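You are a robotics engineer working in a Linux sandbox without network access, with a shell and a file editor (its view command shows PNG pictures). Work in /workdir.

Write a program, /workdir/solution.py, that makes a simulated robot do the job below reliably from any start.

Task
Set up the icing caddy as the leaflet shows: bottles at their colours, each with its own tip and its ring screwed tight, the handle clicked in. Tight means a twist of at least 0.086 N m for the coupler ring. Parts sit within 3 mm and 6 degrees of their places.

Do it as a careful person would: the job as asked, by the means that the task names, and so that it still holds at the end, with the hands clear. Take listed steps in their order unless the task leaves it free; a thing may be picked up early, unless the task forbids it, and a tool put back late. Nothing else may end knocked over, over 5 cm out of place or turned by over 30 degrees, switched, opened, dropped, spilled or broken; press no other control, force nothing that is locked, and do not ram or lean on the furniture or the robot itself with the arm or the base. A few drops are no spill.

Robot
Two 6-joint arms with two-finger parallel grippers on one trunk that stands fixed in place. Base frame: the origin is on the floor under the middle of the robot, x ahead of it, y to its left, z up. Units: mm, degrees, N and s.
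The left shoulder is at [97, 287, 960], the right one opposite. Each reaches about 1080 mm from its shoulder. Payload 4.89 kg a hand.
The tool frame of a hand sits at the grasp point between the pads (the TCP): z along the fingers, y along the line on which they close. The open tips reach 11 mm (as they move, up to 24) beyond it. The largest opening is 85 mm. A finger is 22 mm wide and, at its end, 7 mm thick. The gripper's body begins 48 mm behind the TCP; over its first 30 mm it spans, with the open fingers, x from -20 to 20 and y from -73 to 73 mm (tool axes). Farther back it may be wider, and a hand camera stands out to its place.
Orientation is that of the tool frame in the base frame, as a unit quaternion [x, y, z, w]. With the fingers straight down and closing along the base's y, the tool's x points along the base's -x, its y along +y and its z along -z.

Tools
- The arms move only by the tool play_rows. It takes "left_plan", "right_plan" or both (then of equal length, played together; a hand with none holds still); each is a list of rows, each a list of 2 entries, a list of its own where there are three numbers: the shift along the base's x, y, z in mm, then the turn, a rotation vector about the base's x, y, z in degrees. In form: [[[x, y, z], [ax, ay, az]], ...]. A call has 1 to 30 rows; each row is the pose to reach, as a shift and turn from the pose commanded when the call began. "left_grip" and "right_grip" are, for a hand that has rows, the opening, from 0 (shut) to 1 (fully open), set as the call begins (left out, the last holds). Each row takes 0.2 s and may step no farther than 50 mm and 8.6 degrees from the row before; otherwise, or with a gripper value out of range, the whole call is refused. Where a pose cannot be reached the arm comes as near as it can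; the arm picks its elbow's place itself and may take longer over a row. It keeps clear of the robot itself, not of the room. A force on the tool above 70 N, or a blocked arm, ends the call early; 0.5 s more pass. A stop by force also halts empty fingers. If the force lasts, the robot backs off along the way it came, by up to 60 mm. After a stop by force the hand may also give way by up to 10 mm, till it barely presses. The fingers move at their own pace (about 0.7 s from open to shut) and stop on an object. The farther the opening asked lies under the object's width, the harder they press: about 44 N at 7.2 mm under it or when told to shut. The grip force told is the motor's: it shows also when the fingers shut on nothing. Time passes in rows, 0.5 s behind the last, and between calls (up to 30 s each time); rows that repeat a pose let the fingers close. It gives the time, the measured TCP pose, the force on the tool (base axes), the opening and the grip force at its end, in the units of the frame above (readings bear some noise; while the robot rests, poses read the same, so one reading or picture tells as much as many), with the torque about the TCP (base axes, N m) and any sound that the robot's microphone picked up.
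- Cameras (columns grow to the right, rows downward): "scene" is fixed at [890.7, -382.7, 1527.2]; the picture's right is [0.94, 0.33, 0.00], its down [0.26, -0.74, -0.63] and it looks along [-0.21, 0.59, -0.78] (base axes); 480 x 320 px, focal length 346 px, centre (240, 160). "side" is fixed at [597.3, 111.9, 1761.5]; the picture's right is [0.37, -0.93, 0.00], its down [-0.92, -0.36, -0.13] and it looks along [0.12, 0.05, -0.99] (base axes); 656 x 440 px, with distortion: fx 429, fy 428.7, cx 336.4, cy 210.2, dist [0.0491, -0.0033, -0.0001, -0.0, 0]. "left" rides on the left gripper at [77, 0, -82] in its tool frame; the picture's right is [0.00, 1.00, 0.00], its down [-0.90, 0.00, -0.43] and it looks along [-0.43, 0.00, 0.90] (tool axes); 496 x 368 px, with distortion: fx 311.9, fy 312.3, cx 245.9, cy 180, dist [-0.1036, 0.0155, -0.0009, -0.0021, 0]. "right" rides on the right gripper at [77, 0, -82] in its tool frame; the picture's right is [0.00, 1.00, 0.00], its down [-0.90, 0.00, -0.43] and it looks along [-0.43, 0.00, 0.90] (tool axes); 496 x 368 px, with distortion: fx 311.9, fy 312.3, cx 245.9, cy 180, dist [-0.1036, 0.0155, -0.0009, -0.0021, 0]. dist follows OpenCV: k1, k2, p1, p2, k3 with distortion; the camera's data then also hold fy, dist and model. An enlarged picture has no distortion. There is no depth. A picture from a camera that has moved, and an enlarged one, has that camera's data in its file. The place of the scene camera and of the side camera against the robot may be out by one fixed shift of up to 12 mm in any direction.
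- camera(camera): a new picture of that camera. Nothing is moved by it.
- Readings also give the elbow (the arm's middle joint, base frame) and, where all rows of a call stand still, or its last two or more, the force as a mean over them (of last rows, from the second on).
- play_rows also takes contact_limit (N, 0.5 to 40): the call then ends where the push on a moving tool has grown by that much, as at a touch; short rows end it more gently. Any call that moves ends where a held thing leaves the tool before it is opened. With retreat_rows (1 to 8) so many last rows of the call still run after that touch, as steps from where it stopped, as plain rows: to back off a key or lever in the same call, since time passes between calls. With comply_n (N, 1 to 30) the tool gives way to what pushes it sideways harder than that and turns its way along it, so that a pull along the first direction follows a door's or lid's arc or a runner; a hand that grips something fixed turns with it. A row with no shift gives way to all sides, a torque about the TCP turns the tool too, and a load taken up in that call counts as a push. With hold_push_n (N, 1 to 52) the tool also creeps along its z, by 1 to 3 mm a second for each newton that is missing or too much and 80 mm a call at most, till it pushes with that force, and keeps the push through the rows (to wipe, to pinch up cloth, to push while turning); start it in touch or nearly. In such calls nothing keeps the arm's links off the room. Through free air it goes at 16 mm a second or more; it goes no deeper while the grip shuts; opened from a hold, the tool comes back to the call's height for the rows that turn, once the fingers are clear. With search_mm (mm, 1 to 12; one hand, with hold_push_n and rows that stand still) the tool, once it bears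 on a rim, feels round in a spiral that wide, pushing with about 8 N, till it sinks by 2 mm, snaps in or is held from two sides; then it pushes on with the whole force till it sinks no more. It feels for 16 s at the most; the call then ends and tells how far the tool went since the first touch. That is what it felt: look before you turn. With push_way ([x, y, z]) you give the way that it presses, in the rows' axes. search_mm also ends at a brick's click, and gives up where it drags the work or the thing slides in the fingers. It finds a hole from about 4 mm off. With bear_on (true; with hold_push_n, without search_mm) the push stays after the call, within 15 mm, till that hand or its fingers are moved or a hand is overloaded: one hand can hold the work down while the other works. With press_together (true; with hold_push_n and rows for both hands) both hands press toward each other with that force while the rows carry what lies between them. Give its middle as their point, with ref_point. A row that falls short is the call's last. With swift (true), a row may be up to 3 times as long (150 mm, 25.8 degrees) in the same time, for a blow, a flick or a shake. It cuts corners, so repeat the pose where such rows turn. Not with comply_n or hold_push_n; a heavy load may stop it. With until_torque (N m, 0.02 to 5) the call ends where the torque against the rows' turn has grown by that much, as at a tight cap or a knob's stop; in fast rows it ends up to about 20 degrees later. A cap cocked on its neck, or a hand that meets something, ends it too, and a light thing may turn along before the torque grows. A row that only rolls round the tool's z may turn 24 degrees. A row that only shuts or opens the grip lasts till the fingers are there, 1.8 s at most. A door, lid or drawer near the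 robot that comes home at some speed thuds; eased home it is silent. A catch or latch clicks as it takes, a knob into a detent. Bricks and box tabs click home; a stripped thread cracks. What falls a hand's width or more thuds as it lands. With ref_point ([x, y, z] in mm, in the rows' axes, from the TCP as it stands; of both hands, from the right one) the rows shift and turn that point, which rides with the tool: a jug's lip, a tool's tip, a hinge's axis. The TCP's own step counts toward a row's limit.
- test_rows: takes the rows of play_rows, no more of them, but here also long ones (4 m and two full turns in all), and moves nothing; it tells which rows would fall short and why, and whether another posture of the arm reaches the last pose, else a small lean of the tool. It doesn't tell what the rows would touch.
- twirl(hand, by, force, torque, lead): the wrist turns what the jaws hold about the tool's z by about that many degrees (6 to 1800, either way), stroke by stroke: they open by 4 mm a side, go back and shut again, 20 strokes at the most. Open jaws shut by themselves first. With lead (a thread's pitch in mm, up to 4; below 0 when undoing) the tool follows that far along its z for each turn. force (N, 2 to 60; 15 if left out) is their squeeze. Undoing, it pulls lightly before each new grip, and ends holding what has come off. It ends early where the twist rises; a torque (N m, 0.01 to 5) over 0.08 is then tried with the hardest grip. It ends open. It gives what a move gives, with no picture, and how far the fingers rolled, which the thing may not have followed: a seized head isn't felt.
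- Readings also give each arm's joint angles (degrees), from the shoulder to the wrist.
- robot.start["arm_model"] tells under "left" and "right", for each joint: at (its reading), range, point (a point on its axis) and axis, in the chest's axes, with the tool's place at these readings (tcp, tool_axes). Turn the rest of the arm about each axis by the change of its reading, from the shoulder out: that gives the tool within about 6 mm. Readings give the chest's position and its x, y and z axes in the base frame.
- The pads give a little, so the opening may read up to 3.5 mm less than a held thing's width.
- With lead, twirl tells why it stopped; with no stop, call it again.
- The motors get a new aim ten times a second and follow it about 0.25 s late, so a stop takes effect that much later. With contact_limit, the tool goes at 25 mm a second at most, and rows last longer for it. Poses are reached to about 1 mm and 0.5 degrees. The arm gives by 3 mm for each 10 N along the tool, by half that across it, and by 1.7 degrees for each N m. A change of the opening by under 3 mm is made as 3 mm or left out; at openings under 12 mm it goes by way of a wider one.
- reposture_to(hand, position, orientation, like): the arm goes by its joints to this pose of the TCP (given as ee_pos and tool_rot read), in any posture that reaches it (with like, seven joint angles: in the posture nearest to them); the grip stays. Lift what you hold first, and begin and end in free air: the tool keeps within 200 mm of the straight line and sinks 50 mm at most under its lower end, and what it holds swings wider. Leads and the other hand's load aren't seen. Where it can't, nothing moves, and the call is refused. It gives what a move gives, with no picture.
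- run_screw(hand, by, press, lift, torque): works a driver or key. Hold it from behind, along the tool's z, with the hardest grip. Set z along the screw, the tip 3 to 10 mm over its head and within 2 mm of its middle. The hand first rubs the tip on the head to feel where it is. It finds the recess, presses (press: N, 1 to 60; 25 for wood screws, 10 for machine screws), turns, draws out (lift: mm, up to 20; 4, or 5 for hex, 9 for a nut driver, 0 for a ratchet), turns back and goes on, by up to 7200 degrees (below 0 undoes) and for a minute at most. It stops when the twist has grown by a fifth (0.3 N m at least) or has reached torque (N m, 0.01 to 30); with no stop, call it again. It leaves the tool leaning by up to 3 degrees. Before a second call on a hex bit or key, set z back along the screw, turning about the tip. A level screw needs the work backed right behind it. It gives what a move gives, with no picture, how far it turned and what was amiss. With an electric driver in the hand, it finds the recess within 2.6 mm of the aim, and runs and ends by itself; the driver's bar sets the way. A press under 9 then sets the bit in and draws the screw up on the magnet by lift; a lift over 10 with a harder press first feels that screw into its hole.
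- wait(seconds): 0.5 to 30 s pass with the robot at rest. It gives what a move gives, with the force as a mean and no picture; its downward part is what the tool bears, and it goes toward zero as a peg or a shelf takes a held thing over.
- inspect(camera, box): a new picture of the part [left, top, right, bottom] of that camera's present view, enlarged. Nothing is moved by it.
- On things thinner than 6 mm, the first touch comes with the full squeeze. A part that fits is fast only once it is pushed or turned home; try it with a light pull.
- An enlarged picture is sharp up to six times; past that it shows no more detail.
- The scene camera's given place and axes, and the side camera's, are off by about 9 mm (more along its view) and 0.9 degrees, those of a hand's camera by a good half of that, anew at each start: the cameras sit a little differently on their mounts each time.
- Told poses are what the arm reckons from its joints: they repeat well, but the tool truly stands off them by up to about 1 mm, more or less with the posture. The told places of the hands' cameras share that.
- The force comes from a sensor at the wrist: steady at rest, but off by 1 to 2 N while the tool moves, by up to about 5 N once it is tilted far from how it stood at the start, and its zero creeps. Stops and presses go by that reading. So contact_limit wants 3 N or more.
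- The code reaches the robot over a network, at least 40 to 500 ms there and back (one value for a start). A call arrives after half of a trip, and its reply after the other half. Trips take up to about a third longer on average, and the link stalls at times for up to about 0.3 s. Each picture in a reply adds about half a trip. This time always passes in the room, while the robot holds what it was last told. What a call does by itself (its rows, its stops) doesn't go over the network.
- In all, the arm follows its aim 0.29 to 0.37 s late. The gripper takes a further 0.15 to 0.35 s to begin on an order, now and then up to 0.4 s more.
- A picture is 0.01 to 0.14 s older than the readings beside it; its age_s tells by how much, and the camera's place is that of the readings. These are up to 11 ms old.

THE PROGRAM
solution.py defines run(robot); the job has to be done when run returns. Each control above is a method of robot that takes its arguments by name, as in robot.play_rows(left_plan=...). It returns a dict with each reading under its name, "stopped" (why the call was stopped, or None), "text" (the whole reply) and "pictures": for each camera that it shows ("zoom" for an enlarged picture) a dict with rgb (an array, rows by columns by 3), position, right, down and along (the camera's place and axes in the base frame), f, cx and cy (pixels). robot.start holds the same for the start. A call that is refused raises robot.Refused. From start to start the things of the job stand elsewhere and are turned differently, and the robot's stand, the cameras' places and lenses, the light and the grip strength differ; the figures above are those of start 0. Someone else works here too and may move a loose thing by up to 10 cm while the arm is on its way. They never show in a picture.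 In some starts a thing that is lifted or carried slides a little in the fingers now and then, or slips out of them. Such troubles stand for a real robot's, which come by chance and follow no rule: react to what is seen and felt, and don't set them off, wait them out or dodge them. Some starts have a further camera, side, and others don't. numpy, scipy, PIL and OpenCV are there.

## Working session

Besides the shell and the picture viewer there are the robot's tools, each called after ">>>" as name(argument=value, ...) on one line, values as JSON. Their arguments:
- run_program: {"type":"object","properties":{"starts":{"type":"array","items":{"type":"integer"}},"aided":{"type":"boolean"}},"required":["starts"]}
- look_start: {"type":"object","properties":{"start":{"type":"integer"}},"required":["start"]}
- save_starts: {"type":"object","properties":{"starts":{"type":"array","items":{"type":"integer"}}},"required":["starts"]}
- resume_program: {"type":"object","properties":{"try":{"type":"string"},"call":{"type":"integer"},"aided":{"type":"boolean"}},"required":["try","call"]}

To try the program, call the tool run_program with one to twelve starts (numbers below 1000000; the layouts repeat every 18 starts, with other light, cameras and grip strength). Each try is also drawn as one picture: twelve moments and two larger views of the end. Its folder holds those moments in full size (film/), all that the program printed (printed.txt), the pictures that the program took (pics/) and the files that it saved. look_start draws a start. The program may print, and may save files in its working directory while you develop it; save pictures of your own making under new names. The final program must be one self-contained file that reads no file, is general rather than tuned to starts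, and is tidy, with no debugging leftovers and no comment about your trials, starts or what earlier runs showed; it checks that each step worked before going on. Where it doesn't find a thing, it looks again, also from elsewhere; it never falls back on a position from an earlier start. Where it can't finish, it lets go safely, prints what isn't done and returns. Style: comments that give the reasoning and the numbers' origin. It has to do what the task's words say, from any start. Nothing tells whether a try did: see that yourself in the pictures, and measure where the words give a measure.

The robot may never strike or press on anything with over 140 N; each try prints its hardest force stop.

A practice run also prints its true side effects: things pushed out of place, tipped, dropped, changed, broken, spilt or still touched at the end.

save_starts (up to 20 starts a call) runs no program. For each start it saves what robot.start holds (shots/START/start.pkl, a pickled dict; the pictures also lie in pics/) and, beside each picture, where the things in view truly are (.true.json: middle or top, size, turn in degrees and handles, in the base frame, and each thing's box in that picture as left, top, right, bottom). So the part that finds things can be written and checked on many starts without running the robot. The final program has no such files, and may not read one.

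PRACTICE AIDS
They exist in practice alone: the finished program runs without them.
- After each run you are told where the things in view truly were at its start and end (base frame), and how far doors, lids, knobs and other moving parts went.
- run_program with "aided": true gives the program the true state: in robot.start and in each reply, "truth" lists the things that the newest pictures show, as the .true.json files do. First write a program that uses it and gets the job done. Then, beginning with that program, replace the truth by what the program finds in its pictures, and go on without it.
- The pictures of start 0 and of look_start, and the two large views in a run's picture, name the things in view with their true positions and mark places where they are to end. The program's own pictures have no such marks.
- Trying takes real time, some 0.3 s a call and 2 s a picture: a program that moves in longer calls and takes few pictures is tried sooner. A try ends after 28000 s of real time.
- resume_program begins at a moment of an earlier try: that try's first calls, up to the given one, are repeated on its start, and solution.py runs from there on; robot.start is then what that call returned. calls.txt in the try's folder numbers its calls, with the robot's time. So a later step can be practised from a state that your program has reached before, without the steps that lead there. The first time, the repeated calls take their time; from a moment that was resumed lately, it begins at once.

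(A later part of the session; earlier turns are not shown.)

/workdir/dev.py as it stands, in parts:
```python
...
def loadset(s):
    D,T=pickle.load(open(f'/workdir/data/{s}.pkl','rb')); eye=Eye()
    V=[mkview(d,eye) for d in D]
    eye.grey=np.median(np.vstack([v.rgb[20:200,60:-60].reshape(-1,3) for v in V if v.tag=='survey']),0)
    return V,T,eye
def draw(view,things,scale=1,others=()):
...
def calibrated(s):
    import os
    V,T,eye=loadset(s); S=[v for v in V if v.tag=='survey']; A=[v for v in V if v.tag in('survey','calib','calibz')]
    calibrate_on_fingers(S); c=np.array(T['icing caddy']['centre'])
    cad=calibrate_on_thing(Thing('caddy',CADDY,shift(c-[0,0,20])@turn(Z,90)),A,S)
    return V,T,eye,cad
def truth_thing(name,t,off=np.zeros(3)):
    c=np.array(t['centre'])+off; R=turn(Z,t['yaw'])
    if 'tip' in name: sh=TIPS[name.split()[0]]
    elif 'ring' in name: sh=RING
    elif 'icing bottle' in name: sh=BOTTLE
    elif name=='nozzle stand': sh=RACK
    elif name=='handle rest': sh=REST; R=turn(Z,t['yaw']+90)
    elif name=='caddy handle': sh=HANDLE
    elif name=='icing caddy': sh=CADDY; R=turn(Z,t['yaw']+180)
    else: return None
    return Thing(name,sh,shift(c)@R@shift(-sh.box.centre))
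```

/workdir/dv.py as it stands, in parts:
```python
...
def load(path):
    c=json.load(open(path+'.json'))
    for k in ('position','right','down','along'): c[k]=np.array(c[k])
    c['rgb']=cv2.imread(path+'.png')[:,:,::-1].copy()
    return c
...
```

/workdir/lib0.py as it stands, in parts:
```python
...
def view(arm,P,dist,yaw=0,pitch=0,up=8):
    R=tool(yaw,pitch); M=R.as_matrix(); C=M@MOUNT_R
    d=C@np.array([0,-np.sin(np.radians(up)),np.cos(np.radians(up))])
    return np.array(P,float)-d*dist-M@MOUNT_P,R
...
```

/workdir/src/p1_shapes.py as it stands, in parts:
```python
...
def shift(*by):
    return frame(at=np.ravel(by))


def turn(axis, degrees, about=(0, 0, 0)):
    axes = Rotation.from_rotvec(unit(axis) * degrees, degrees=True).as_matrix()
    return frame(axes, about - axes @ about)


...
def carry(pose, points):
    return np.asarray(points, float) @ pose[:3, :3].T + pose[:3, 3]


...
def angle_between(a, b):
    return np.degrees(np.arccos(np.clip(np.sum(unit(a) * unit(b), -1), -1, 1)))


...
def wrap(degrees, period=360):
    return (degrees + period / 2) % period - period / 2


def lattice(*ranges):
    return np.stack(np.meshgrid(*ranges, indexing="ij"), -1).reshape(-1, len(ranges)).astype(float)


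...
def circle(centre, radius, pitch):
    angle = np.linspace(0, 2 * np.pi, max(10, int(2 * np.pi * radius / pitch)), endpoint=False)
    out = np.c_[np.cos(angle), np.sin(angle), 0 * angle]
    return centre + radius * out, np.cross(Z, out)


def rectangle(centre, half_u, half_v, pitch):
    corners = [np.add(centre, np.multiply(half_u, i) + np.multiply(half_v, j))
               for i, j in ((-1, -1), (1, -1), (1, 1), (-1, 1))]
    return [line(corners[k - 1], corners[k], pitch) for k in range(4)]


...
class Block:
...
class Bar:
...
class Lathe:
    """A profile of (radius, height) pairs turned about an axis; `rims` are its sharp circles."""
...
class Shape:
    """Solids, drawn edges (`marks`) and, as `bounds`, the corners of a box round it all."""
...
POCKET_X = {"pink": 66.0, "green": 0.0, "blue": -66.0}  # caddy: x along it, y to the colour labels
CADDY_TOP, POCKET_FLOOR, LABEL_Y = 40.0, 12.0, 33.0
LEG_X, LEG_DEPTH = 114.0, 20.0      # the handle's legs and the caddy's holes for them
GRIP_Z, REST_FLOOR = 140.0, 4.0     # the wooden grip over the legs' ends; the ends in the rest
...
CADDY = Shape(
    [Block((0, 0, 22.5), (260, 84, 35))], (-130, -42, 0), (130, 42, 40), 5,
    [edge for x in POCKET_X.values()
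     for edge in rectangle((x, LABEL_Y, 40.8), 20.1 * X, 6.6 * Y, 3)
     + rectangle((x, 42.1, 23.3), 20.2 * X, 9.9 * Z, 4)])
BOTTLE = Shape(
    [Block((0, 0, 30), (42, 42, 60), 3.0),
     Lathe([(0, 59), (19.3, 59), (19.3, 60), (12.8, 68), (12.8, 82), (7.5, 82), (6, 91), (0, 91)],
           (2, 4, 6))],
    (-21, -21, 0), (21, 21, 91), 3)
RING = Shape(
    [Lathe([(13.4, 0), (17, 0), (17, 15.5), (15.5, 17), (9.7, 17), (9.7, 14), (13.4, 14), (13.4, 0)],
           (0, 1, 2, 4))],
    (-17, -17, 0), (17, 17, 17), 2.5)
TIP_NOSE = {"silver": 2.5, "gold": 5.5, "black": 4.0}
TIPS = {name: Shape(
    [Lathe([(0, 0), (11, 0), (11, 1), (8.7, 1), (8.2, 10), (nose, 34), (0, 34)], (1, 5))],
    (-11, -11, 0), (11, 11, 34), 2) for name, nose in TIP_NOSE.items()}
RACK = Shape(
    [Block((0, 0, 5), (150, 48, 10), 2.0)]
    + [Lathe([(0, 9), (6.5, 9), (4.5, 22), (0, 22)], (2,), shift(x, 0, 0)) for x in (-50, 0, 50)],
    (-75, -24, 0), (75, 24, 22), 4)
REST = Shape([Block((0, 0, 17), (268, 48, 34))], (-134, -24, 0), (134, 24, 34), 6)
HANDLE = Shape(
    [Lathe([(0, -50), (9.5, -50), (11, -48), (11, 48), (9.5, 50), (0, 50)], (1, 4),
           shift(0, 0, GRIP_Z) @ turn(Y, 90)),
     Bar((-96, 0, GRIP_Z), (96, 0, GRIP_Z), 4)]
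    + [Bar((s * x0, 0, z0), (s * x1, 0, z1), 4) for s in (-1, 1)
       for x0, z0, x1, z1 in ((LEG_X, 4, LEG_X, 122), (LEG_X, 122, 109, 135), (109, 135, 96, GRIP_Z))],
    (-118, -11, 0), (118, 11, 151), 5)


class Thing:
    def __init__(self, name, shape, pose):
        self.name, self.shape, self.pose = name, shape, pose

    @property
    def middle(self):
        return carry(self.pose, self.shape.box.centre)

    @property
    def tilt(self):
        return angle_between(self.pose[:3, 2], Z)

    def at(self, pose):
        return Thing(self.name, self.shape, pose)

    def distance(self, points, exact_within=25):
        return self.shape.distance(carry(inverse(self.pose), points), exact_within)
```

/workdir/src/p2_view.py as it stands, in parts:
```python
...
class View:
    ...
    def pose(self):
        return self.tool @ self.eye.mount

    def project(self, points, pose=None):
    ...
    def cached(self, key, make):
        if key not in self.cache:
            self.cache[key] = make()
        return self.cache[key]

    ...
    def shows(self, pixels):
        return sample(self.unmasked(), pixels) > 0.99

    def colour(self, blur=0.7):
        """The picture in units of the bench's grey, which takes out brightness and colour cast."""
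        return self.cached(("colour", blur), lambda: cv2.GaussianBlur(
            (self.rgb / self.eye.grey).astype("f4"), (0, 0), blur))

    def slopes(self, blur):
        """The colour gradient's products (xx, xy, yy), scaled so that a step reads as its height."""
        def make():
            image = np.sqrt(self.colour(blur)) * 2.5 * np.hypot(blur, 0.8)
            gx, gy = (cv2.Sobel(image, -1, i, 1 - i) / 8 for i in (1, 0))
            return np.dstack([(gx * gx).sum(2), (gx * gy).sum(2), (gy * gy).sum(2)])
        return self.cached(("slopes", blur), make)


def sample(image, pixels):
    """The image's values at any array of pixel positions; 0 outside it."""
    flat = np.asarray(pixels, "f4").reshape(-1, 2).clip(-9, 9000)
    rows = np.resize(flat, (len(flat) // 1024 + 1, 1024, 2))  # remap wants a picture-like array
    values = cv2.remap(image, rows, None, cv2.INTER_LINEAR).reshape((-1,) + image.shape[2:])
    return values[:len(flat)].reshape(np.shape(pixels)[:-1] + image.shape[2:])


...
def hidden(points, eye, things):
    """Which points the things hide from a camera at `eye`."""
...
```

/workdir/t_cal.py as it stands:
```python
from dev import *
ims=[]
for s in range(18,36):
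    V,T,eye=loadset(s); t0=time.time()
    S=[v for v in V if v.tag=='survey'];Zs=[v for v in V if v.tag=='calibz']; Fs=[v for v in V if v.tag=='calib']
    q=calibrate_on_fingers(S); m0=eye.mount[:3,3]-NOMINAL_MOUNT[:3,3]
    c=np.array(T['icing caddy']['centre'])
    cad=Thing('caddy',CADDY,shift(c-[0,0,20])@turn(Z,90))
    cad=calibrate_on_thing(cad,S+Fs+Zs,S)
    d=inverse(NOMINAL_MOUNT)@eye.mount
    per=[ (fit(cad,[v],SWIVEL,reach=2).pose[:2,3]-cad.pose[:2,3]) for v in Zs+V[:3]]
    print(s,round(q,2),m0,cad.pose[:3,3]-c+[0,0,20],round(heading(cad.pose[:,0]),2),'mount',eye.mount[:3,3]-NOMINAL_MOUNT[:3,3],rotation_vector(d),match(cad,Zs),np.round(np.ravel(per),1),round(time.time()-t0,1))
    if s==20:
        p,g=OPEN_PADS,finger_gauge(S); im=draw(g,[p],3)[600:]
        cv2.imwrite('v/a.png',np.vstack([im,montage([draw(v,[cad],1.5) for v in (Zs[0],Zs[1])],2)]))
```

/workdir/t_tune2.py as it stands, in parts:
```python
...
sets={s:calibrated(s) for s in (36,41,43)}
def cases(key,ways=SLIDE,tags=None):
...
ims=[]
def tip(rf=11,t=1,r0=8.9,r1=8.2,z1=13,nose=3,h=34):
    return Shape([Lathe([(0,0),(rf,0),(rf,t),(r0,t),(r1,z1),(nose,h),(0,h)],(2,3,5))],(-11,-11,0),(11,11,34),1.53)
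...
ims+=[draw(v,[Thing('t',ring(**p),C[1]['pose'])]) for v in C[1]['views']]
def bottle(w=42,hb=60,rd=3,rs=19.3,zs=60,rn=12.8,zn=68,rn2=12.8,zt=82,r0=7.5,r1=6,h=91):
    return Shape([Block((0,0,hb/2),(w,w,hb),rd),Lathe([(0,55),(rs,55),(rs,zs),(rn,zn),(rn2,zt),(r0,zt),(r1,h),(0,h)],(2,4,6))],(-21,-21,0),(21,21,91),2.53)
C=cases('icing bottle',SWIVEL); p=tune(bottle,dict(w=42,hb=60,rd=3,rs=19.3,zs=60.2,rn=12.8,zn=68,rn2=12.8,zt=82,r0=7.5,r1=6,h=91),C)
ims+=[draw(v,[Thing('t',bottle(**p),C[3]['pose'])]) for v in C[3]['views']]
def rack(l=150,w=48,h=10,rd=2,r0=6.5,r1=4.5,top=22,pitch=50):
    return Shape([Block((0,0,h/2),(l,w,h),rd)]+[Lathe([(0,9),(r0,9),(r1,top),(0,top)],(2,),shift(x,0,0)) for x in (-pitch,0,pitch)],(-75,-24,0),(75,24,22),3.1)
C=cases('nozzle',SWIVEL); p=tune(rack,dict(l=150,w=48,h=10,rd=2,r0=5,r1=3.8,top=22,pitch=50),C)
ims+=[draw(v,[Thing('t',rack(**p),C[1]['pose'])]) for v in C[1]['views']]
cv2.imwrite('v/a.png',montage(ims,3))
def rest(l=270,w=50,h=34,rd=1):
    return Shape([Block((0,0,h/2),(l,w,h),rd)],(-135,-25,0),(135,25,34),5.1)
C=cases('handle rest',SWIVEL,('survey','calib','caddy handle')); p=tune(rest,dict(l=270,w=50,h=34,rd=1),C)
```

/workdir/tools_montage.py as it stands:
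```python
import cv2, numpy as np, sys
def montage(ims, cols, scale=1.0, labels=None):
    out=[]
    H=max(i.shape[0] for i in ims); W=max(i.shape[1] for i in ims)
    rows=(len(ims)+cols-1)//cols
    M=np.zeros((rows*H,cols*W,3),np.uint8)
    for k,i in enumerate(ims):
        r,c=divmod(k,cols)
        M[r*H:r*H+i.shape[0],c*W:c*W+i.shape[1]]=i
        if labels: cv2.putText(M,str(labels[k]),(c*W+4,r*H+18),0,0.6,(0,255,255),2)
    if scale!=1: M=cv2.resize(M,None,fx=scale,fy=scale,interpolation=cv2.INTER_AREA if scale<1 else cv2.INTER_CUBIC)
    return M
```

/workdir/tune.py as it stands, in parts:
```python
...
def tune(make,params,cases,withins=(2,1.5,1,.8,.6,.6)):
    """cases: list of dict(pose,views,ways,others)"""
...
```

View /workdir/v/a.png

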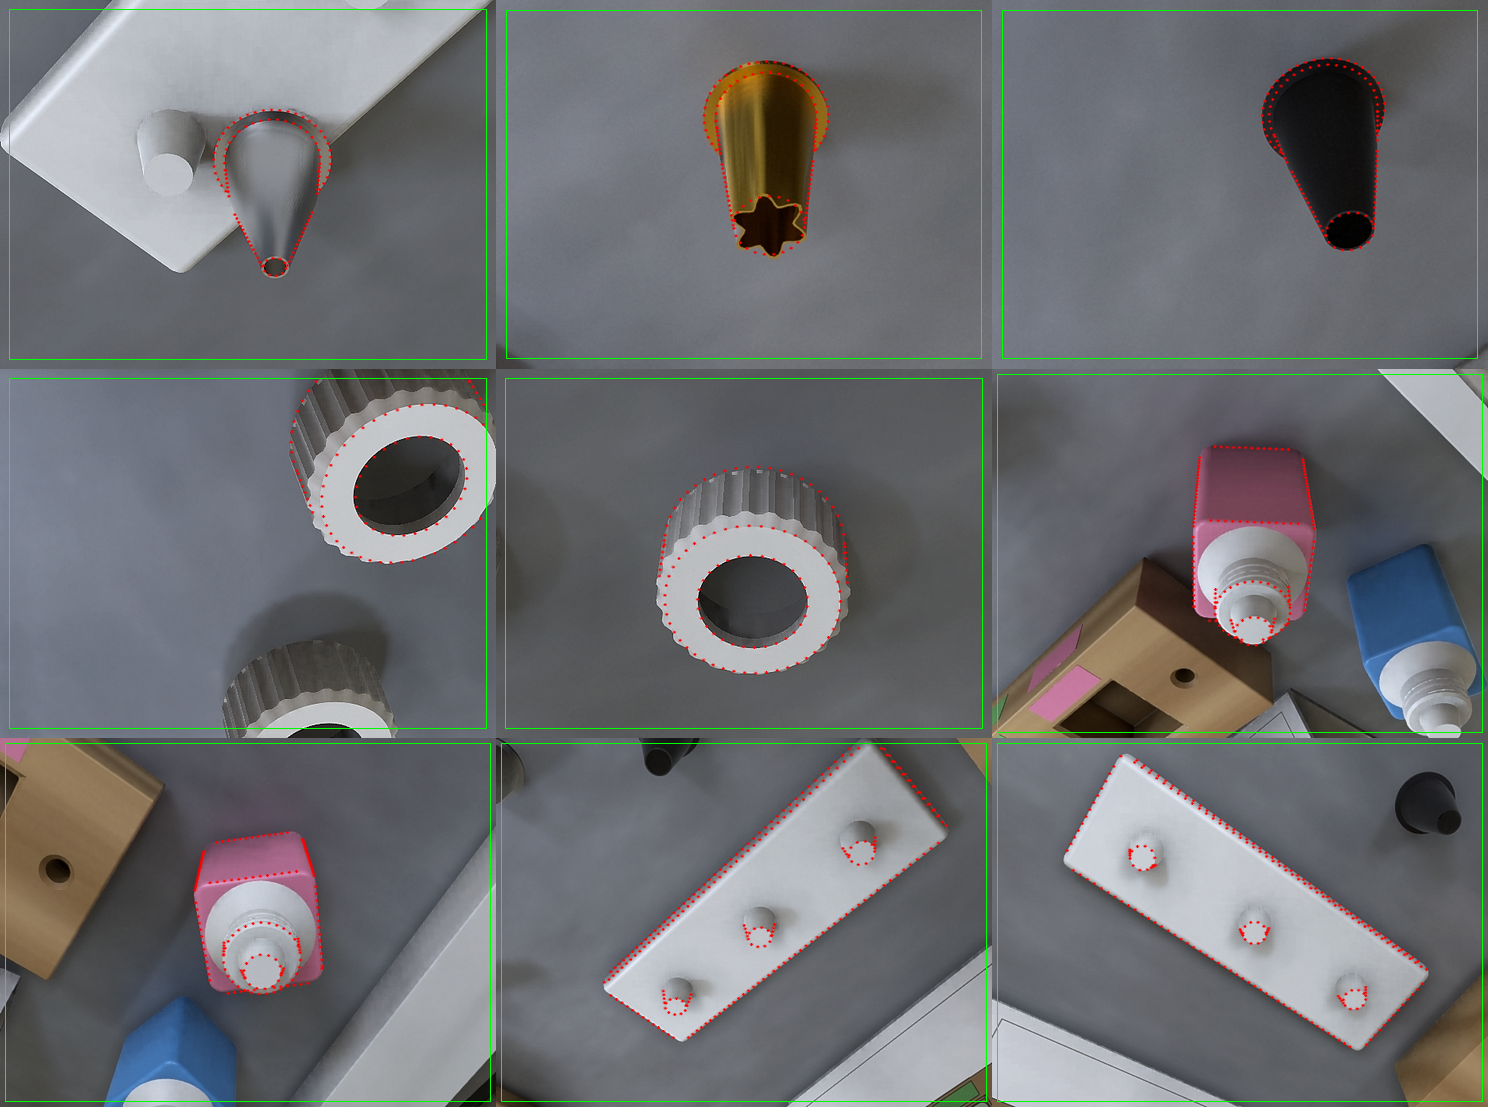

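```bash
cd /workdir && python - <<'E'
s=open('src/p1_shapes.py').read()
s=s.replace("Block((0, 0, 22.5), (260, 84, 35))","Block((0, 0, 22), (260, 84, 35))").replace("LABEL_Y, 40.8)","LABEL_Y, 40.3)").replace("42.1, 23.3)","42.1, 22.8)")
open('src/p1_shapes.py','w').write(s)
s=open('dev.py').read()
s=s.replace("    return Thing(name,sh,shift(c)@R@shift(-sh.box.centre))","    if sh in (RING,BOTTLE,HANDLE): c=c+[0,0,.5]\n    return Thing(name,sh,shift(c)@R@shift(-sh.box.centre))")
open('dev.py','w').write(s)
s=open('t_tune2.py').read()
s=s[:s.index('def tip(')]+'''
def bottle(w=42,hb=60,rd=3,rs=19.3,zs=60,rn=12.8,zn=68,rn2=12.8,zt=82,r0=7.5,r1=6,h=91):
    return Shape([Block((0,0,hb/2),(w,w,hb),rd),Lathe([(0,55),(rs,55),(rs,hb+.1),(rn,zn),(rn2,zt),(r0,zt),(r1,h),(0,h)],(2,4,6))],(-21,-21,0),(21,21,91),2.53)
C=cases('icing bottle',SWIVEL); p=tune(bottle,dict(w=42,hb=63,rd=3.5,rs=19.3,rn=12.8,zn=69,rn2=12.8,zt=82,r0=7.5,r1=6,h=91),C)
ims+=[draw(v,[Thing('t',bottle(**p),C[3]['pose'])],1.5) for v in C[3]['views']]
for s in range(18,36): sets[s]=calibrated(s)
def rest(l=270,w=50,h=34,rd=1):
    return Shape([Block((0,0,h/2),(l,w,h),rd)],(-135,-25,0),(135,25,34),5.1)
C=cases('handle rest',SWIVEL,('survey','calib','caddy handle')); p=tune(rest,dict(l=270,w=50,h=34,rd=1),C)
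def handle(g=50,r=11,gz=140,lx=114,z1=122,x2=109,z2=135,x3=96,rr=4):
    return Shape([Lathe([(0,-g),(r-1.5,-g),(r,-g+2),(r,g-2),(r-1.5,g),(0,g)],(1,4),shift(0,0,gz)@turn(Y,90)),Bar((-x3,0,gz),(x3,0,gz),rr)]
    +[Bar((s*x0,0,z0),(s*x1,0,z1_),rr) for s in (-1,1) for x0,z0,x1,z1_ in ((lx,30,lx,z1),(lx,z1,x2,z2),(x2,z2,x3,gz))],(-118,-11,0),(118,11,151),4.1)
C=cases('caddy handle',SWIVEL+[(True,X)],('survey','calib','caddy handle')); p=tune(handle,dict(g=50,r=11,gz=140,lx=114,z1=122,x2=109,z2=135,x3=96,rr=4),C,(3,2,1.5,1,1,.8))
print([round(float(angle_between(c['pose'][:3,2],Z)),1) for c in C])
V=[v for v in sets[41][0] if v.tag=='caddy handle']; c=C[1]
ims+=[draw(v,[Thing('t',handle(**p),c['pose'])],1.5) for v in V+[sets[41][0][1]]]
cv2.imwrite('v/a.png',montage(ims[:4],2))
'''
open('t_tune3.py','w').write(s)
E
python t_tune3.py
```

```text
w=40.79(±0.02) hb=60.83(±0.03) rd=1.80(±0.03) rs=19.52(±0.01) rn=12.82(±0.05) zn=69.00(±0.64) rn2=12.50(±0.01) zt=81.65(±0.64) r0=7.79(±0.04) r1=5.82(±0.02) h=91.66(±0.04)
l=270.57(±0.03) w=50.44(±0.02) h=32.68(±0.02) rd=0.04(±0.00)
g=49.89(±0.04) r=10.86(±0.02) gz=140.62(±0.07) lx=112.59(±0.04) z1=123.24(±0.32) x2=107.45(±0.22) z2=135.19(±0.31) x3=97.36(±0.41) rr=3.91(±0.01)
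[0.0, 0.3, 0.2, 0.0, 0.1, 0.0, 0.2, 0.3, 1.0, 0.3, 0.3, 0.3, 0.2, 0.2, 0.0, 0.6, 0.5, 0.0, 1.0, 0.3, 0.3]
```

View /workdir/v/a.png

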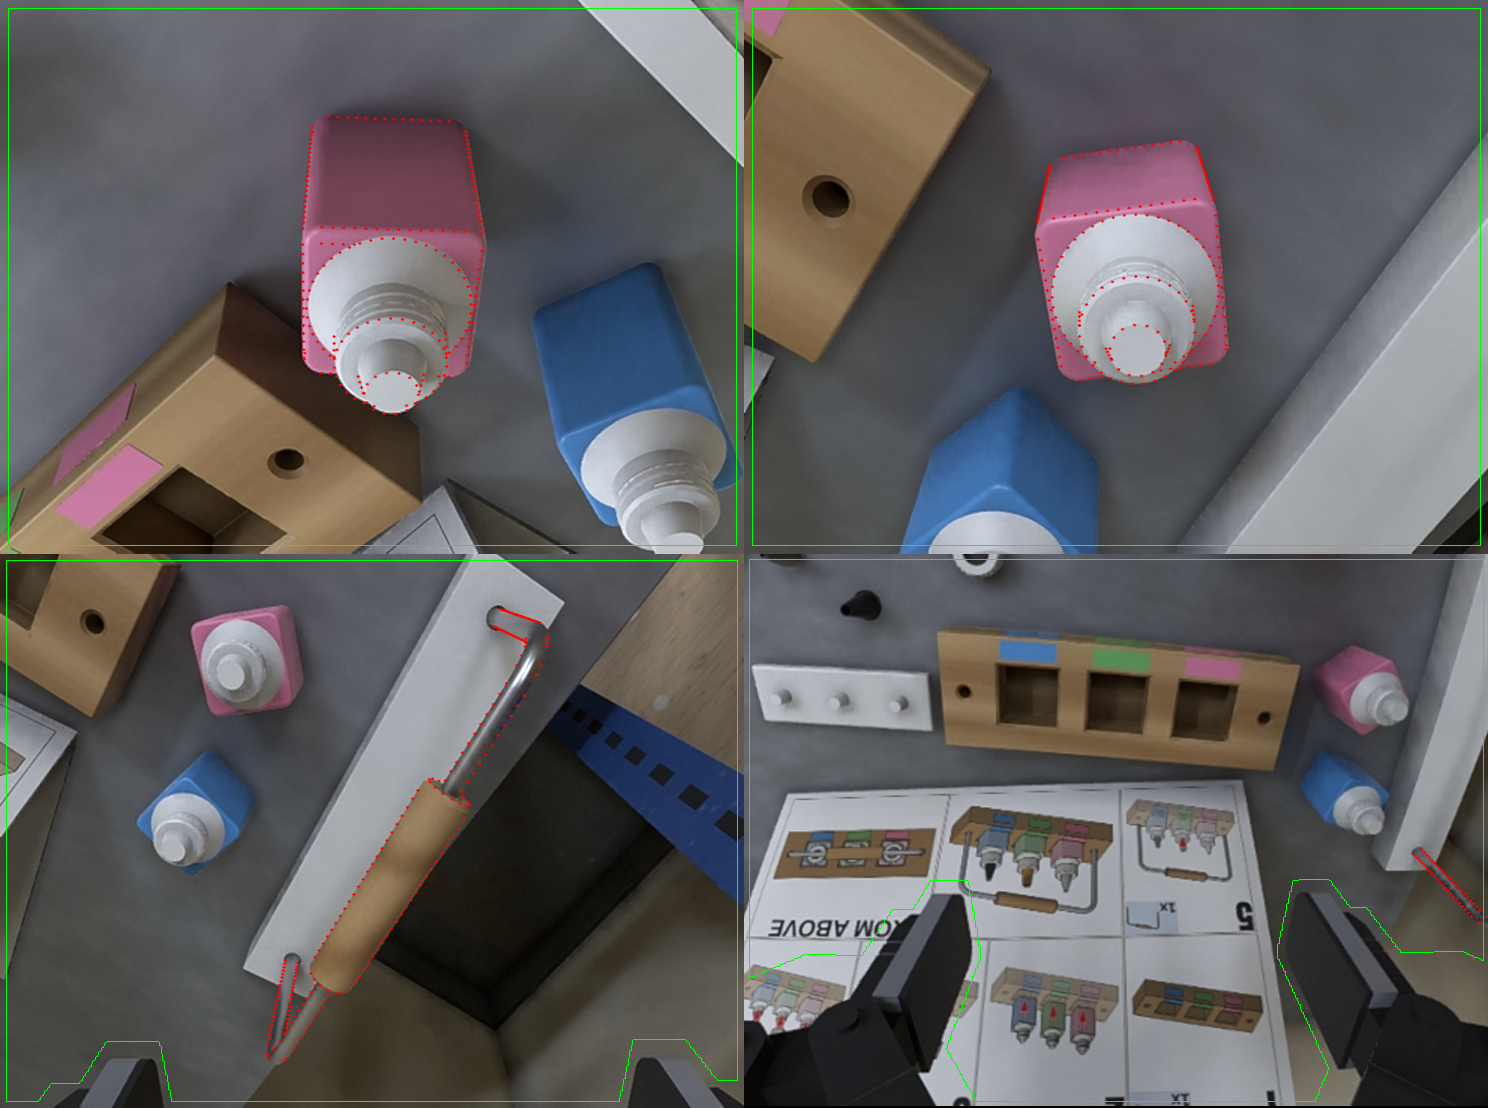

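```bash
cd /workdir && python - <<'E'
s=open('src/p1_shapes.py').read()
a=s.index('BOTTLE = Shape('); b=s.index('class Thing')
s=s[:a]+'''BOTTLE = Shape(
    [Block((0, 0, 30.2), (41.2, 41.2, 60.4), 2.5),
     Lathe([(0, 55), (19.5, 55), (19.5, 60.6), (12.7, 68), (12.5, 81.7), (7.8, 81.7), (5.8, 91.3),
            (0, 91.3)], (2, 4, 6))],
    (-21, -21, 0), (21, 21, 91), 3)
RING = Shape(
    [Lathe([(13.4, 0), (17, 0), (17, 15.5), (15.6, 17.1), (9.75, 17.1), (9.75, 14), (13.4, 14),
            (13.4, 0)], (0, 1, 3, 4))],
    (-17, -17, 0), (17, 17, 17), 2.5)
TIPS = {name: Shape(
    [Lathe([(0, 0), (11.25, 0), (11.25, 1), (9.2, 1), (8.15, 12.8), (nose, 34.2), (0, 34.2)], (2, 3, 5))],
    (-11, -11, 0), (11, 11, 34), 2) for name, nose in (("silver", 2.0), ("gold", 5.7), ("black", 4.0))}
RACK = Shape(
    [Block((0, 0, 5), (150, 47.4, 10), 2.3)]
    + [Lathe([(0, 9), (6.6, 9), (4.5, 22), (0, 22)], (2,), shift(x, 0, 0)) for x in (-50, 0, 50)],
    (-75, -24, 0), (75, 24, 22), 4)
REST = Shape([Block((0, 0, 16.5), (270.4, 50.4, 33))], (-135, -25, 0), (135, 25, 34), 6)
HANDLE = Shape(
    [Lathe([(0, -50), (9.5, -50), (10.9, -48), (10.9, 48), (9.5, 50), (0, 50)], (1, 4),
           shift(0, 0, GRIP_Z) @ turn(Y, 90)),
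     Bar((-97, 0, GRIP_Z), (97, 0, GRIP_Z), 4)]
    + [Bar((s * x0, 0, z0), (s * x1, 0, z1), 4) for s in (-1, 1)
       for x0, z0, x1, z1 in ((LEG_X, 4, LEG_X, 123), (LEG_X, 123, 108, 135), (108, 135, 97, GRIP_Z))],
    (-118, -11, 0), (118, 11, 151), 5)


'''+s[b:]
s=s.replace("LEG_X, LEG_DEPTH = 114.0, 20.0 ","LEG_X, LEG_DEPTH = 113.0, 20.0 ")
open('src/p1_shapes.py','w').write(s)
E
cat > t_col.py <<'E'
from dev import *
import collections
R=collections.defaultdict(list); M={}
for s in list(range(18,36))+[36,41,43]:
    V,T,eye,cad=calibrated(s); M[s]=(eye.mount,cad.pose); off=cad.pose[:3,3]+[0,0,20]-T['icing caddy']['centre']
    allt={k:truth_thing(k,t,off) for k,t in T.items()}; allt={k:t for k,t in allt.items() if t}
    def add(key,th,P):
        for v in V:
            if v.tag!='survey': continue
            W=carry(th.pose,P); px=v.project(W); k=v.shows(px)&~hidden(W,v.pose[:3,3],allt.values())
            if k.sum()>1: R[key].append(np.median(sample(v.colour(),px[k]),0))
    for c,x in POCKET_X.items(): add('label '+c,cad,lattice((x-10,x,x+10),(33,),(40.5,)))
    add('wood',cad,lattice((-100,-33,33,100),(-30,30),(40.5,)))
    for k,t in allt.items():
        if T[k].get('tilt',0)>20: continue
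        if 'icing bottle' in k:
            for q in range(4): add(k,t.at(t.pose@turn(Z,90*q)),lattice((21,),(-10,0,10),(20,40)))
            add('neck',t,np.r_[circle(65*Z,16.5,8)[0],[[0,0,92]]])
        if 'ring' in k: add('ring',t,circle(17.3*Z,12.7,8)[0])
        if 'tip' in k: add(k,t,circle(14*Z,8.2,4)[0])
        if k=='nozzle stand': add(k,t,lattice((-25,25),(-10,10),(10.3,)))
        if k=='handle rest': add(k,t,lattice((-80,0,80),(-10,10),(34,)))
        if k=='caddy handle': add('grip',t,lattice((-30,0,30),(0,),(151.3,)))
    add('bench',cad,lattice((-150,0,150),(90,150),(0.3,)))
pickle.dump(M,open('data/mounts.pkl','wb'))
for k,c in R.items():
    c=np.array(c); l=np.log(c); a=l[:,0]-l[:,1]; b=l[:,2]-l[:,1]
    hue=np.degrees(np.arctan2((l[:,1]-l[:,2])*.866,l[:,0]-(l[:,1]+l[:,2])/2)); sat=l.max(1)-l.min(1)
    q=(0,3,50,97,100)
    print(f'{k:20s}',len(c),'hue',np.percentile(hue,q).round(),'sat',np.percentile(sat,q),'val',np.percentile(c.max(1),q))
E
python t_col.py
```

```text
label pink           96 hue [-34. -34. -32. -27. -26.] sat [0.48 0.49 0.52 0.55 0.56] val [1.59 1.63 1.96 2.32 2.39]
label green          113 hue [106. 108. 113. 116. 118.] sat [0.48 0.49 0.52 0.56 0.57] val [1.24 1.33 1.59 1.91 2.06]
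label blue           120 hue [-157. -157. -156. -155. -154.] sat [0.87 0.87 0.92 0.98 1.  ] val [1.64 1.7  1.95 2.3  2.43]
wood                 126 hue [36. 37. 38. 39. 40.] sat [0.5  0.52 0.56 0.6  0.63] val [1.22 1.25 1.46 1.76 1.85]
pink icing bottle    139 hue [-39. -37. -32. -23. -12.] sat [0.25 0.29 0.5  0.56 0.57] val [0.9  0.97 1.41 1.91 2.07]
neck                 218 hue [-177. -162. -138.   62.  169.] sat [0.   0.02 0.05 0.12 0.17] val [1.19 1.46 1.92 2.31 2.41]
silver icing tip     102 hue [-170. -159. -133.  115.  172.] sat [0.   0.01 0.04 0.1  0.15] val [0.61 0.63 0.91 1.56 1.64]
green icing bottle   128 hue [ 87. 101. 116. 125. 136.] sat [0.19 0.23 0.41 0.54 0.56] val [0.74 0.8  1.23 1.78 1.94]
gold icing tip       84 hue [29. 35. 48. 53. 56.] sat [0.24 0.35 0.65 1.14 1.23] val [0.65 0.68 0.86 1.19 1.34]
blue icing bottle    163 hue [-156. -156. -154. -149. -136.] sat [0.38 0.46 0.98 1.08 1.12] val [0.57 0.82 1.41 1.94 2.3 ]
ring                 255 hue [-169. -150. -138.  -89.  -44.] sat [0.   0.01 0.04 0.07 0.09] val [1.74 1.86 2.13 2.49 2.66]
grip                 23 hue [37. 37. 38. 40. 40.] sat [0.5  0.51 0.55 0.61 0.62] val [1.09 1.11 1.37 1.66 1.7 ]
handle rest          59 hue [-162. -155. -136.  -10.   69.] sat [0.   0.01 0.03 0.05 0.06] val [1.49 1.57 1.81 2.15 2.23]
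nozzle stand         120 hue [-147. -147. -138. -117. -110.] sat [0.02 0.03 0.05 0.07 0.08] val [1.88 1.95 2.12 2.47 2.77]
bench                102 hue [-180. -153. -134. -101.  -55.] sat [0.02 0.03 0.06 0.11 0.13] val [0.81 0.85 1.01 1.25 1.4 ]
black icing tip      106 hue [-164. -150. -123.   31.   46.] sat [0.01 0.01 0.05 0.11 0.7 ] val [0.17 0.23 0.42 0.93 1.53]
```

```bash
cd /workdir && python - <<'E'
import pickle,numpy as np
s=pickle.load(open('shots/0/start.pkl','rb'))
print([k for k in s])
for side in ('left','right'):
    m=s['arm_model'][side]
    for k,v in m.items():
        if k=='joints':
            for j in v: print(side,j)
        else: print(k,v)
print(s['text'][-700:])
E
```

```text
['stopped', 'text', 'time_s', 'left_ee_pos', 'left_tool_rot', 'left_wrist_force', 'left_wrist_torque', 'left_grip_width', 'left_grasp_force', 'left_joint angles', 'left_elbow', 'right_ee_pos', 'right_tool_rot', 'right_wrist_force', 'right_wrist_torque', 'right_grip_width', 'right_grasp_force', 'right_joint angles', 'right_elbow', 'chest position', 'chest axes', 'pictures', 'arm_model']
at [-15.63, -7.34, 0.0, 115.71, 108.38, 89.99, -15.63]
range [[-170.0, 170.0], [-95.0, 112.0], [0.0, 0.0], [2.0, 164.0], [-66.0, 273.0], [-170.0, 170.0], [-175.0, 175.0]]
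point [[60.0, 420.0, 0.0], [97.2, 287.1, 0.0], [97.2, 287.1, 0.0], [9.6, 398.6, 421.5], [367.9, 498.9, 297.9], [402.1, 376.6, 297.9], [498.4, 403.5, 197.9]]
axis [[0.0, 0.0, -1.0], [-0.2694, 0.963, 0.0], [0.0, 0.0, 0.0], [-0.2694, 0.963, 0.0], [0.2694, -0.963, 0.0], [0.963, 0.2694, 0.0], [-0.0001, 0.0002, 1.0]]
slides [False, False, False, False, False, False, False]
tcp [498.4, 403.5, 55.9]
tool_axes [[-1.0, 0.0001, -0.0001], [0.0001, 1.0, -0.0002], [0.0001, -0.0002, -1.0]]
at [17.57, 9.23, 0.0, 92.03, 101.34, 89.98, 17.6]
range [[-170.0, 170.0], [-95.0, 112.0], [0.0, 0.0], [2.0, 164.0], [-66.0, 273.0], [-170.0, 170.0], [-175.0, 175.0]]
point [[60.0, -420.0, 0.0], [18.3, -288.4, 0.0], [18.3, -288.4, 0.0], [122.9, -392.7, 419.5], [489.4, -276.7, 342.9], [451.1, -155.6, 342.9], [546.5, -125.3, 243.0]]
axis [[0.0, 0.0, 1.0], [-0.3019, 0.9533, 0.0], [0.0, 0.0, 0.0], [-0.3019, 0.9533, 0.0], [0.3019, -0.9533, 0.0], [-0.9533, -0.3019, -0.0013], [0.0011, 0.0007, -1.0]]
slides [False, False, False, False, False, False, False]
tcp [546.7, -125.2, 101.0]
tool_axes [[-1.0, 0.0005, -0.0011], [0.0005, 1.0, 0.0007], [0.0011, 0.0007, -1.0]]
time_s: 0.0
left_ee_pos: [498.3, 403.4, 1015.9]
left_tool_rot: [0.0, 1.0, 0.0, 0.0]
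left_wrist_force: [0.0, 0.0, 0.0]
left_wrist_torque: [0.0, 0.0, 0.0]
left_grip_width: 85.2
left_grasp_force: 0.1
left_joint angles: [-15.6, -7.3, 0.0, 115.7, 108.4, 90.0, -15.6]
left_elbow: [10.1, 399.0, 1381.9]
right_ee_pos: [546.6, -125.3, 1061.0]
right_tool_rot: [0.0, 1.0, 0.0, 0.001]
right_wrist_force: [0.0, 0.0, 0.0]
right_wrist_torque: [0.0, 0.0, 0.0]
right_grip_width: 85.2
right_grasp_force: 0.2
right_joint angles: [17.6, 9.2, 0.0, 92.0, 101.3, 90.0, 17.6]
right_elbow: [123.1, -393.0, 1378.9]
chest position: [0.0, 0.0, 960.0]
chest axes: [[1.0, 0.0, 0.0], [0.0, 1.0, 0.0], [0.0, 0.0, 1.0]]
```

```bash
cd /workdir && python - <<'E'
s=open('src/p2_view.py').read()
s=s.replace('''    def slopes(self, blur):''','''    def looks(self, name):
        """How much, from 0 to 1, each pixel looks like the named colour."""
        return self.cached(("looks", name), lambda: colour_class(self, name).astype("f4"))

    def slopes(self, blur):''')
s=s.replace('''def sample(image, pixels):''','''def ramp(values, none, full):
    return np.clip((values - none) / (full - none), 0, 1)


HUES = {"pink": -32, "green": 114, "blue": -155, "wood": 38, "gold": 48}  # measured on the parts


def colour_class(view, name):
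    """Hue and saturation are taken from logarithms, where shade doesn't change them.

    Against the bench (brightness 0.8 to 1.4), white parts measure 1.5 to 2.7 and the black tip
    about 0.4. Coloured parts have a saturation of 0.3 to 1.1, grey ones of less than 0.15.
    """
    image = view.colour()
    red, green, blue = np.moveaxis(np.log(image + 0.01), -1, 0)
    bright, coloured = image.max(2), ramp(np.ptp([red, green, blue], axis=0), 0.16, 0.32)
    if name in HUES:
        hue = np.degrees(np.arctan2((green - blue) * 0.866, red - (green + blue) / 2))
        return coloured * ramp(abs(wrap(hue - HUES[name])), 32, 18) * ramp(bright, 0.3, 0.5)
    if name == "odd":  # unlike the surroundings; the median's window is about twice a tip's size
        small = cv2.resize((image * 80).clip(0, 255).astype(np.uint8), None, fx=0.5, fy=0.5)
        around = cv2.resize(cv2.medianBlur(small, 25), image.shape[1::-1]) / 80
        return ramp(abs(np.log((image + 0.05) / (around + 0.05))).max(2), 0.06, 0.2)
    white = (1 - coloured) * ramp(bright, 1.3, 1.6)
    return {"white": white, "not white": 1 - white, "black": ramp(bright, 0.65, 0.45),
            "silver": (1 - coloured) * ramp(bright, 0.4, 0.6),
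            "bench": (1 - coloured) * ramp(bright, 0.45, 0.6) * ramp(bright, 1.6, 1.4),
            "clutter": np.maximum(white, coloured * ramp(bright, 0.6, 0.8))}[name]


def sample(image, pixels):''')
open('src/p2_view.py','w').write(s)
E
cat > src/p3_find.py <<'E'
# ---------------------------------------------------------------------------------------------
# Finding things: a rough search by colour over the whole bench, then a check by their edges
# ---------------------------------------------------------------------------------------------

def headings(pose, step, period=360):
    return [turn(Z, angle) @ pose for angle in np.arange(0, period, step)]


def resting(shape, tilt, lowest):
    """The shape tipped over by `tilt` about its y, its middle over the origin, `lowest` on the ground."""
    pose = turn(Y, tilt) @ shift(-shape.box.centre)
    return shift(0, 0, -carry(pose, lowest)[2]) @ pose


class Kind:
    """A kind of thing: its shape, the ways it can rest, and colours expected at points on it."""

    def __init__(self, name, shape, stances, spots, period=360):
        self.name, self.shape, self.spots = name, shape, spots
        self.stances = [pose for stance in stances for pose in stance]


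def bottle_kind(colour):
    return Kind(colour + " bottle", BOTTLE,
                [headings(np.eye(4), 15, 90), headings(resting(BOTTLE, 90, (20.6, 0, 30)), 15)],
                [(colour, lattice((-17, 17), (-17, 17), (8, 32, 56))), ("white", [(0, 0, 76), (0, 0, 88)])])


def tip_kind(finish):
    shape = TIPS[finish]
    nose, top = shape.solids[0].profile[-2]
    # A fallen tip lies on its flange and on its nose or, if it bulges there, on its waist.
    tilt = 90 + np.degrees(max(np.arctan2(11.25 - nose, top - 1), np.arctan2(11.25 - 8.15, 11.8) * 0))
    return Kind(finish + " tip", shape, [[np.eye(4)], headings(resting(shape, tilt, (11.25, 0, 1)), 15)],
                [("odd", lattice((-4, 4), (-4, 4), (4, 12, 20))), (finish, lattice((0,), (0,), (6, 14, 22)))])


def outline(half_x, half_y, z):
    return np.vstack([points for points, _ in rectangle(z * Z, half_x * X, half_y * Y, 20)])


KINDS = {kind.name: kind for kind in [
    Kind("caddy", CADDY, [headings(np.eye(4), 4)],
         [(colour, lattice((x - 12, x, x + 12), (LABEL_Y,), (CADDY_TOP,))) for colour, x in POCKET_X.items()]
         + [("wood", lattice((-122, -100, 100, 122), (-32, 32), (CADDY_TOP,)))]),
    Kind("rack", RACK, [headings(np.eye(4), 5, 180)],
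         [("white", outline(68, 17, RACK_TOP)), ("not white", outline(84, 33, RACK_TOP))]),
    Kind("rest", REST, [headings(np.eye(4), 3, 180)],
         [("white", outline(128, 18, 33)), ("not white", outline(150, 46, 33)),
          ("wood", lattice((-40, -20, 0, 20, 40), (0,), (GRIP_Z + REST_FLOOR,)))]),
    Kind("ring", RING, [[np.eye(4)]],
         [("white", circle(17 * Z, 13, 8)[0]), ("not white", circle(8 * Z, 28, 12)[0])]),
    *map(bottle_kind, POCKET_X), *map(tip_kind, TIPS)]}


class Overview:
    """Wide views, laid over a level grid: how each cell looks at a given height."""
    CELL = 4.0

    def __init__(self, views, low, high):
        self.views, self.low = views, np.array(low, float)
        self.cells = np.stack(np.meshgrid(*[np.arange(a, b, self.CELL) for a, b in zip(low, high)],
                                          indexing="ij"), -1)
        self.pixels, self.layers = {}, {}

    def layer(self, name, height):
        level = int(round(height / self.CELL))
        if level not in self.pixels:
            points = np.dstack([self.cells, np.full(self.cells.shape[:2], level * self.CELL)])
            pixels = [view.project(points).astype("f4") for view in self.views]
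            self.pixels[level] = [(p, view.shows(p)) for p, view in zip(pixels, self.views)]
        if (name, level) not in self.layers:
            seen = self.pixels[level]
            total = sum(sample(view.looks(name), p) * shown for view, (p, shown) in zip(self.views, seen))
            # The 0.3 makes several views that agree count for more than a single one.
            self.layers[name, level] = (total / (sum(shown for _, shown in seen) + 0.3)).astype("f4")
        return self.layers[name, level]

    def colour_score(self, kind, stance):
        score = 1.0
        for name, points in kind.spots:
            score = score * sum(np.roll(self.layer(name, z), -np.rint([x / self.CELL, y / self.CELL]).astype(int), (0, 1))
                                for x, y, z in carry(stance, points)) / len(points)
        return score

    def candidates(self, kind, level, count, allowed=True):
        """The places that look most like the kind, resting at that level, with their scores."""
        stances = [shift(0, 0, level) @ stance for stance in kind.stances]
        scores = np.array([self.colour_score(kind, stance) for stance in stances])
        best = scores.max(0) * allowed
        peaks = np.argwhere((best == ndimage.maximum_filter(best, 7)) & (best > 0.02))
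        peaks = peaks[np.argsort(-best[tuple(peaks.T)])[:count]]
        return [(best[i, j], Thing(kind.name, kind.shape, shift(*self.cells[i, j], 0) @ stances[scores[:, i, j].argmax()]))
                for i, j in peaks]
E
cat >> dev.py <<'E'
def quick(s):
    V,T,eye=loadset(s); m,cp=pickle.load(open('/workdir/data/mounts.pkl','rb'))[s]; eye.mount=m; eye.calibrated=True
    off=cp[:3,3]+[0,0,20]-T['icing caddy']['centre']
    return V,T,eye,Thing('caddy',CADDY,cp),off
ALL=list(range(18,36))+[36,41,43]
TN={'caddy':'icing caddy','rack':'nozzle stand','rest':'handle rest','ring':'coupler ring','handle':'caddy handle'}
def truths(T,name):
    n=TN.get(name) or name.replace(' ',' icing ')
    return [t for k,t in T.items() if k.startswith(n)]
E
cat > t_find.py <<'E'
from dev import *
for s in ALL[:18]:
    V,T,eye,cad,off=quick(s); t0=time.time()
    ov=Overview([v for v in V if v.tag=='survey'],(500,-350),(1200,750)); out=[]
    for name,kind in KINDS.items():
        C=ov.candidates(kind,cad.pose[2,3],30); tr=truths(T,name)
        d=[min(np.linalg.norm(t.middle[:2]-np.array(x['centre'][:2])) for x in tr) for sc,t in C]
        good=[i for i,x in enumerate(d) if x<10][:len(tr)]; bad=[i for i,x in enumerate(d) if x>=25]
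        out.append(f"{name[:4]}:"+','.join(f'#{i}' for i in good[-1:])+(f' {C[good[-1]][0]:.2f}' if good else ' MISS')+f"/{C[bad[0]][0] if bad else 0:.2f}")
    print(s,' '.join(out),round(time.time()-t0,1))
E
python t_find.py
```

```text
18 cadd:#0 0.81/0.00 rack:#0 0.85/0.67 rest:#0 0.67/0.31 ring:#2 0.69/0.61 pink:#0 0.66/0.24 gree:#0 0.62/0.25 blue:#0 0.73/0.60 silv: MISS/0.91 gold: MISS/0.91 blac:#0 0.91/0.79 1.0
19 cadd:#0 0.81/0.00 rack:#0 0.85/0.71 rest:#0 0.68/0.29 ring:#6 0.49/0.57 pink:#0 0.65/0.42 gree:#0 0.66/0.26 blue:#0 0.75/0.61 silv: MISS/0.91 gold: MISS/0.91 blac:#0 0.91/0.89 1.0
20 cadd:#0 0.78/0.00 rack:#0 0.85/0.71 rest: MISS/0.41 ring:#2 0.84/0.56 pink:#0 0.64/0.40 gree:#0 0.64/0.18 blue:#0 0.66/0.39 silv: MISS/0.91 gold:#12 0.90/0.91 blac:#0 0.85/0.73 1.0
21 cadd:#0 0.80/0.00 rack:#0 0.74/0.59 rest:#0 0.59/0.26 ring:#2 0.77/0.57 pink:#0 0.66/0.39 gree:#0 0.68/0.17 blue:#0 0.70/0.34 silv: MISS/0.91 gold: MISS/0.91 blac:#0 0.86/0.79 1.0
22 cadd:#0 0.78/0.00 rack:#0 0.88/0.66 rest:#2 0.32/0.35 ring:#2 0.70/0.54 pink:#0 0.65/0.26 gree:#0 0.59/0.13 blue:#0 0.67/0.27 silv: MISS/0.90 gold:#0 0.91/0.91 blac:#0 0.91/0.69 1.0
23 cadd:#0 0.77/0.00 rack:#0 0.91/0.70 rest:#1 0.29/0.29 ring:#2 0.82/0.54 pink:#0 0.66/0.40 gree:#0 0.57/0.20 blue:#0 0.72/0.39 silv: MISS/0.91 gold: MISS/0.91 blac:#0 0.91/0.76 1.0
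24 cadd:#0 0.79/0.00 rack:#0 0.85/0.73 rest:#0 0.54/0.32 ring:#2 0.68/0.56 pink:#0 0.64/0.24 gree:#0 0.64/0.12 blue:#0 0.69/0.42 silv: MISS/0.91 gold: MISS/0.91 blac:#0 0.89/0.86 1.0
25 cadd:#0 0.81/0.00 rack:#0 0.85/0.58 rest:#0 0.66/0.28 ring:#2 0.70/0.52 pink:#0 0.67/0.29 gree:#0 0.62/0.17 blue:#0 0.70/0.59 silv: MISS/0.91 gold: MISS/0.91 blac:#0 0.91/0.82 1.0
26 cadd:#0 0.81/0.00 rack:#0 0.88/0.73 rest:#0 0.58/0.23 ring:#2 0.72/0.56 pink:#0 0.64/0.15 gree:#0 0.64/0.27 blue:#0 0.69/0.58 silv: MISS/0.91 gold:#28 0.87/0.91 blac:#0 0.90/0.76 1.0
27 cadd:#0 0.81/0.00 rack:#0 0.78/0.67 rest:#0 0.62/0.35 ring:#2 0.73/0.58 pink:#0 0.65/0.28 gree:#0 0.59/0.14 blue:#0 0.68/0.61 silv: MISS/0.91 gold: MISS/0.91 blac:#0 0.88/0.75 1.0
28 cadd:#0 0.79/0.00 rack:#0 0.83/0.75 rest: MISS/0.46 ring:#2 0.82/0.59 pink:#0 0.65/0.24 gree:#0 0.67/0.11 blue: MISS/0.60 silv: MISS/0.91 gold: MISS/0.91 blac:#0 0.90/0.86 1.0
29 cadd:#0 0.81/0.00 rack:#0 0.88/0.68 rest:#0 0.60/0.27 ring:#2 0.73/0.59 pink:#0 0.65/0.27 gree:#0 0.61/0.12 blue:#0 0.72/0.61 silv: MISS/0.91 gold:#5 0.91/0.91 blac:#0 0.91/0.82 1.1
30 cadd:#0 0.81/0.00 rack:#0 0.88/0.66 rest:#0 0.60/0.48 ring:#2 0.70/0.56 pink:#0 0.64/0.30 gree:#0 0.64/0.16 blue:#0 0.75/0.61 silv: MISS/0.91 gold: MISS/0.91 blac:#0 0.86/0.77 1.1
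31 cadd:#0 0.81/0.00 rack:#0 0.86/0.69 rest:#0 0.63/0.28 ring:#2 0.63/0.56 pink:#0 0.67/0.18 gree:#0 0.64/0.12 blue:#0 0.72/0.52 silv: MISS/0.89 gold: MISS/0.91 blac:#0 0.91/0.76 1.1
32 cadd:#0 0.81/0.00 rack:#0 0.88/0.69 rest:#0 0.58/0.25 ring:#2 0.61/0.55 pink:#0 0.64/0.19 gree:#0 0.64/0.13 blue:#0 0.64/0.56 silv: MISS/0.91 gold: MISS/0.91 blac:#0 0.91/0.83 1.1
33 cadd:#0 0.77/0.00 rack:#0 0.85/0.75 rest:#0 0.50/0.28 ring:#2 0.75/0.53 pink:#0 0.64/0.38 gree:#0 0.54/0.15 blue:#0 0.68/0.50 silv: MISS/0.91 gold: MISS/0.91 blac:#0 0.90/0.78 1.1
34 cadd:#0 0.78/0.00 rack:#0 0.88/0.58 rest:#0 0.61/0.24 ring:#2 0.83/0.52 pink:#0 0.63/0.45 gree:#0 0.70/0.13 blue:#0 0.67/0.42 silv: MISS/0.91 gold: MISS/0.91 blac:#0 0.90/0.67 1.1
35 cadd:#0 0.76/0.00 rack:#0 0.91/0.66 rest: MISS/0.27 ring:#2 0.75/0.56 pink:#0 0.49/0.38 gree:#0 0.57/0.21 blue:#0 0.70/0.37 silv: MISS/0.91 gold: MISS/0.91 blac:#0 0.91/0.69 1.1
```

```bash
cd /workdir && cat > t_show.py <<'E'
from dev import *
ims=[]
for s in (20,23,28,35):
    V,T,eye,cad,off=quick(s)
    ov=Overview([v for v in V if v.tag=='survey'],(500,-350),(1260,750)); z=cad.pose[2,3]
    ov.layer('bench',z); seen=ov.pixels[int(round(z/4))]; n=sum(k for _,k in seen)
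    rgb=sum(sample(v.colour(),p)*k[...,None] for v,(p,k) in zip(ov.views,seen))/(n[...,None]+.01)
    mx=np.max([sample(v.looks('bench'),p)*k for v,(p,k) in zip(ov.views,seen)],0)
    ims+=[(rgb[...,::-1]*95).clip(0,255).astype(np.uint8),(np.dstack([n/6,ov.layer('bench',z),ov.layer('clutter',z)])*255).astype(np.uint8),(np.dstack([ov.layer('odd',z+12)]*3)*255).astype(np.uint8)]
ims=[cv2.resize(i[::-1,::-1],None,fx=1.8,fy=1.5) for i in ims]
cv2.imwrite('v/a.png',montage(ims,3))
E
python t_show.py
```

```text
(no output)
```

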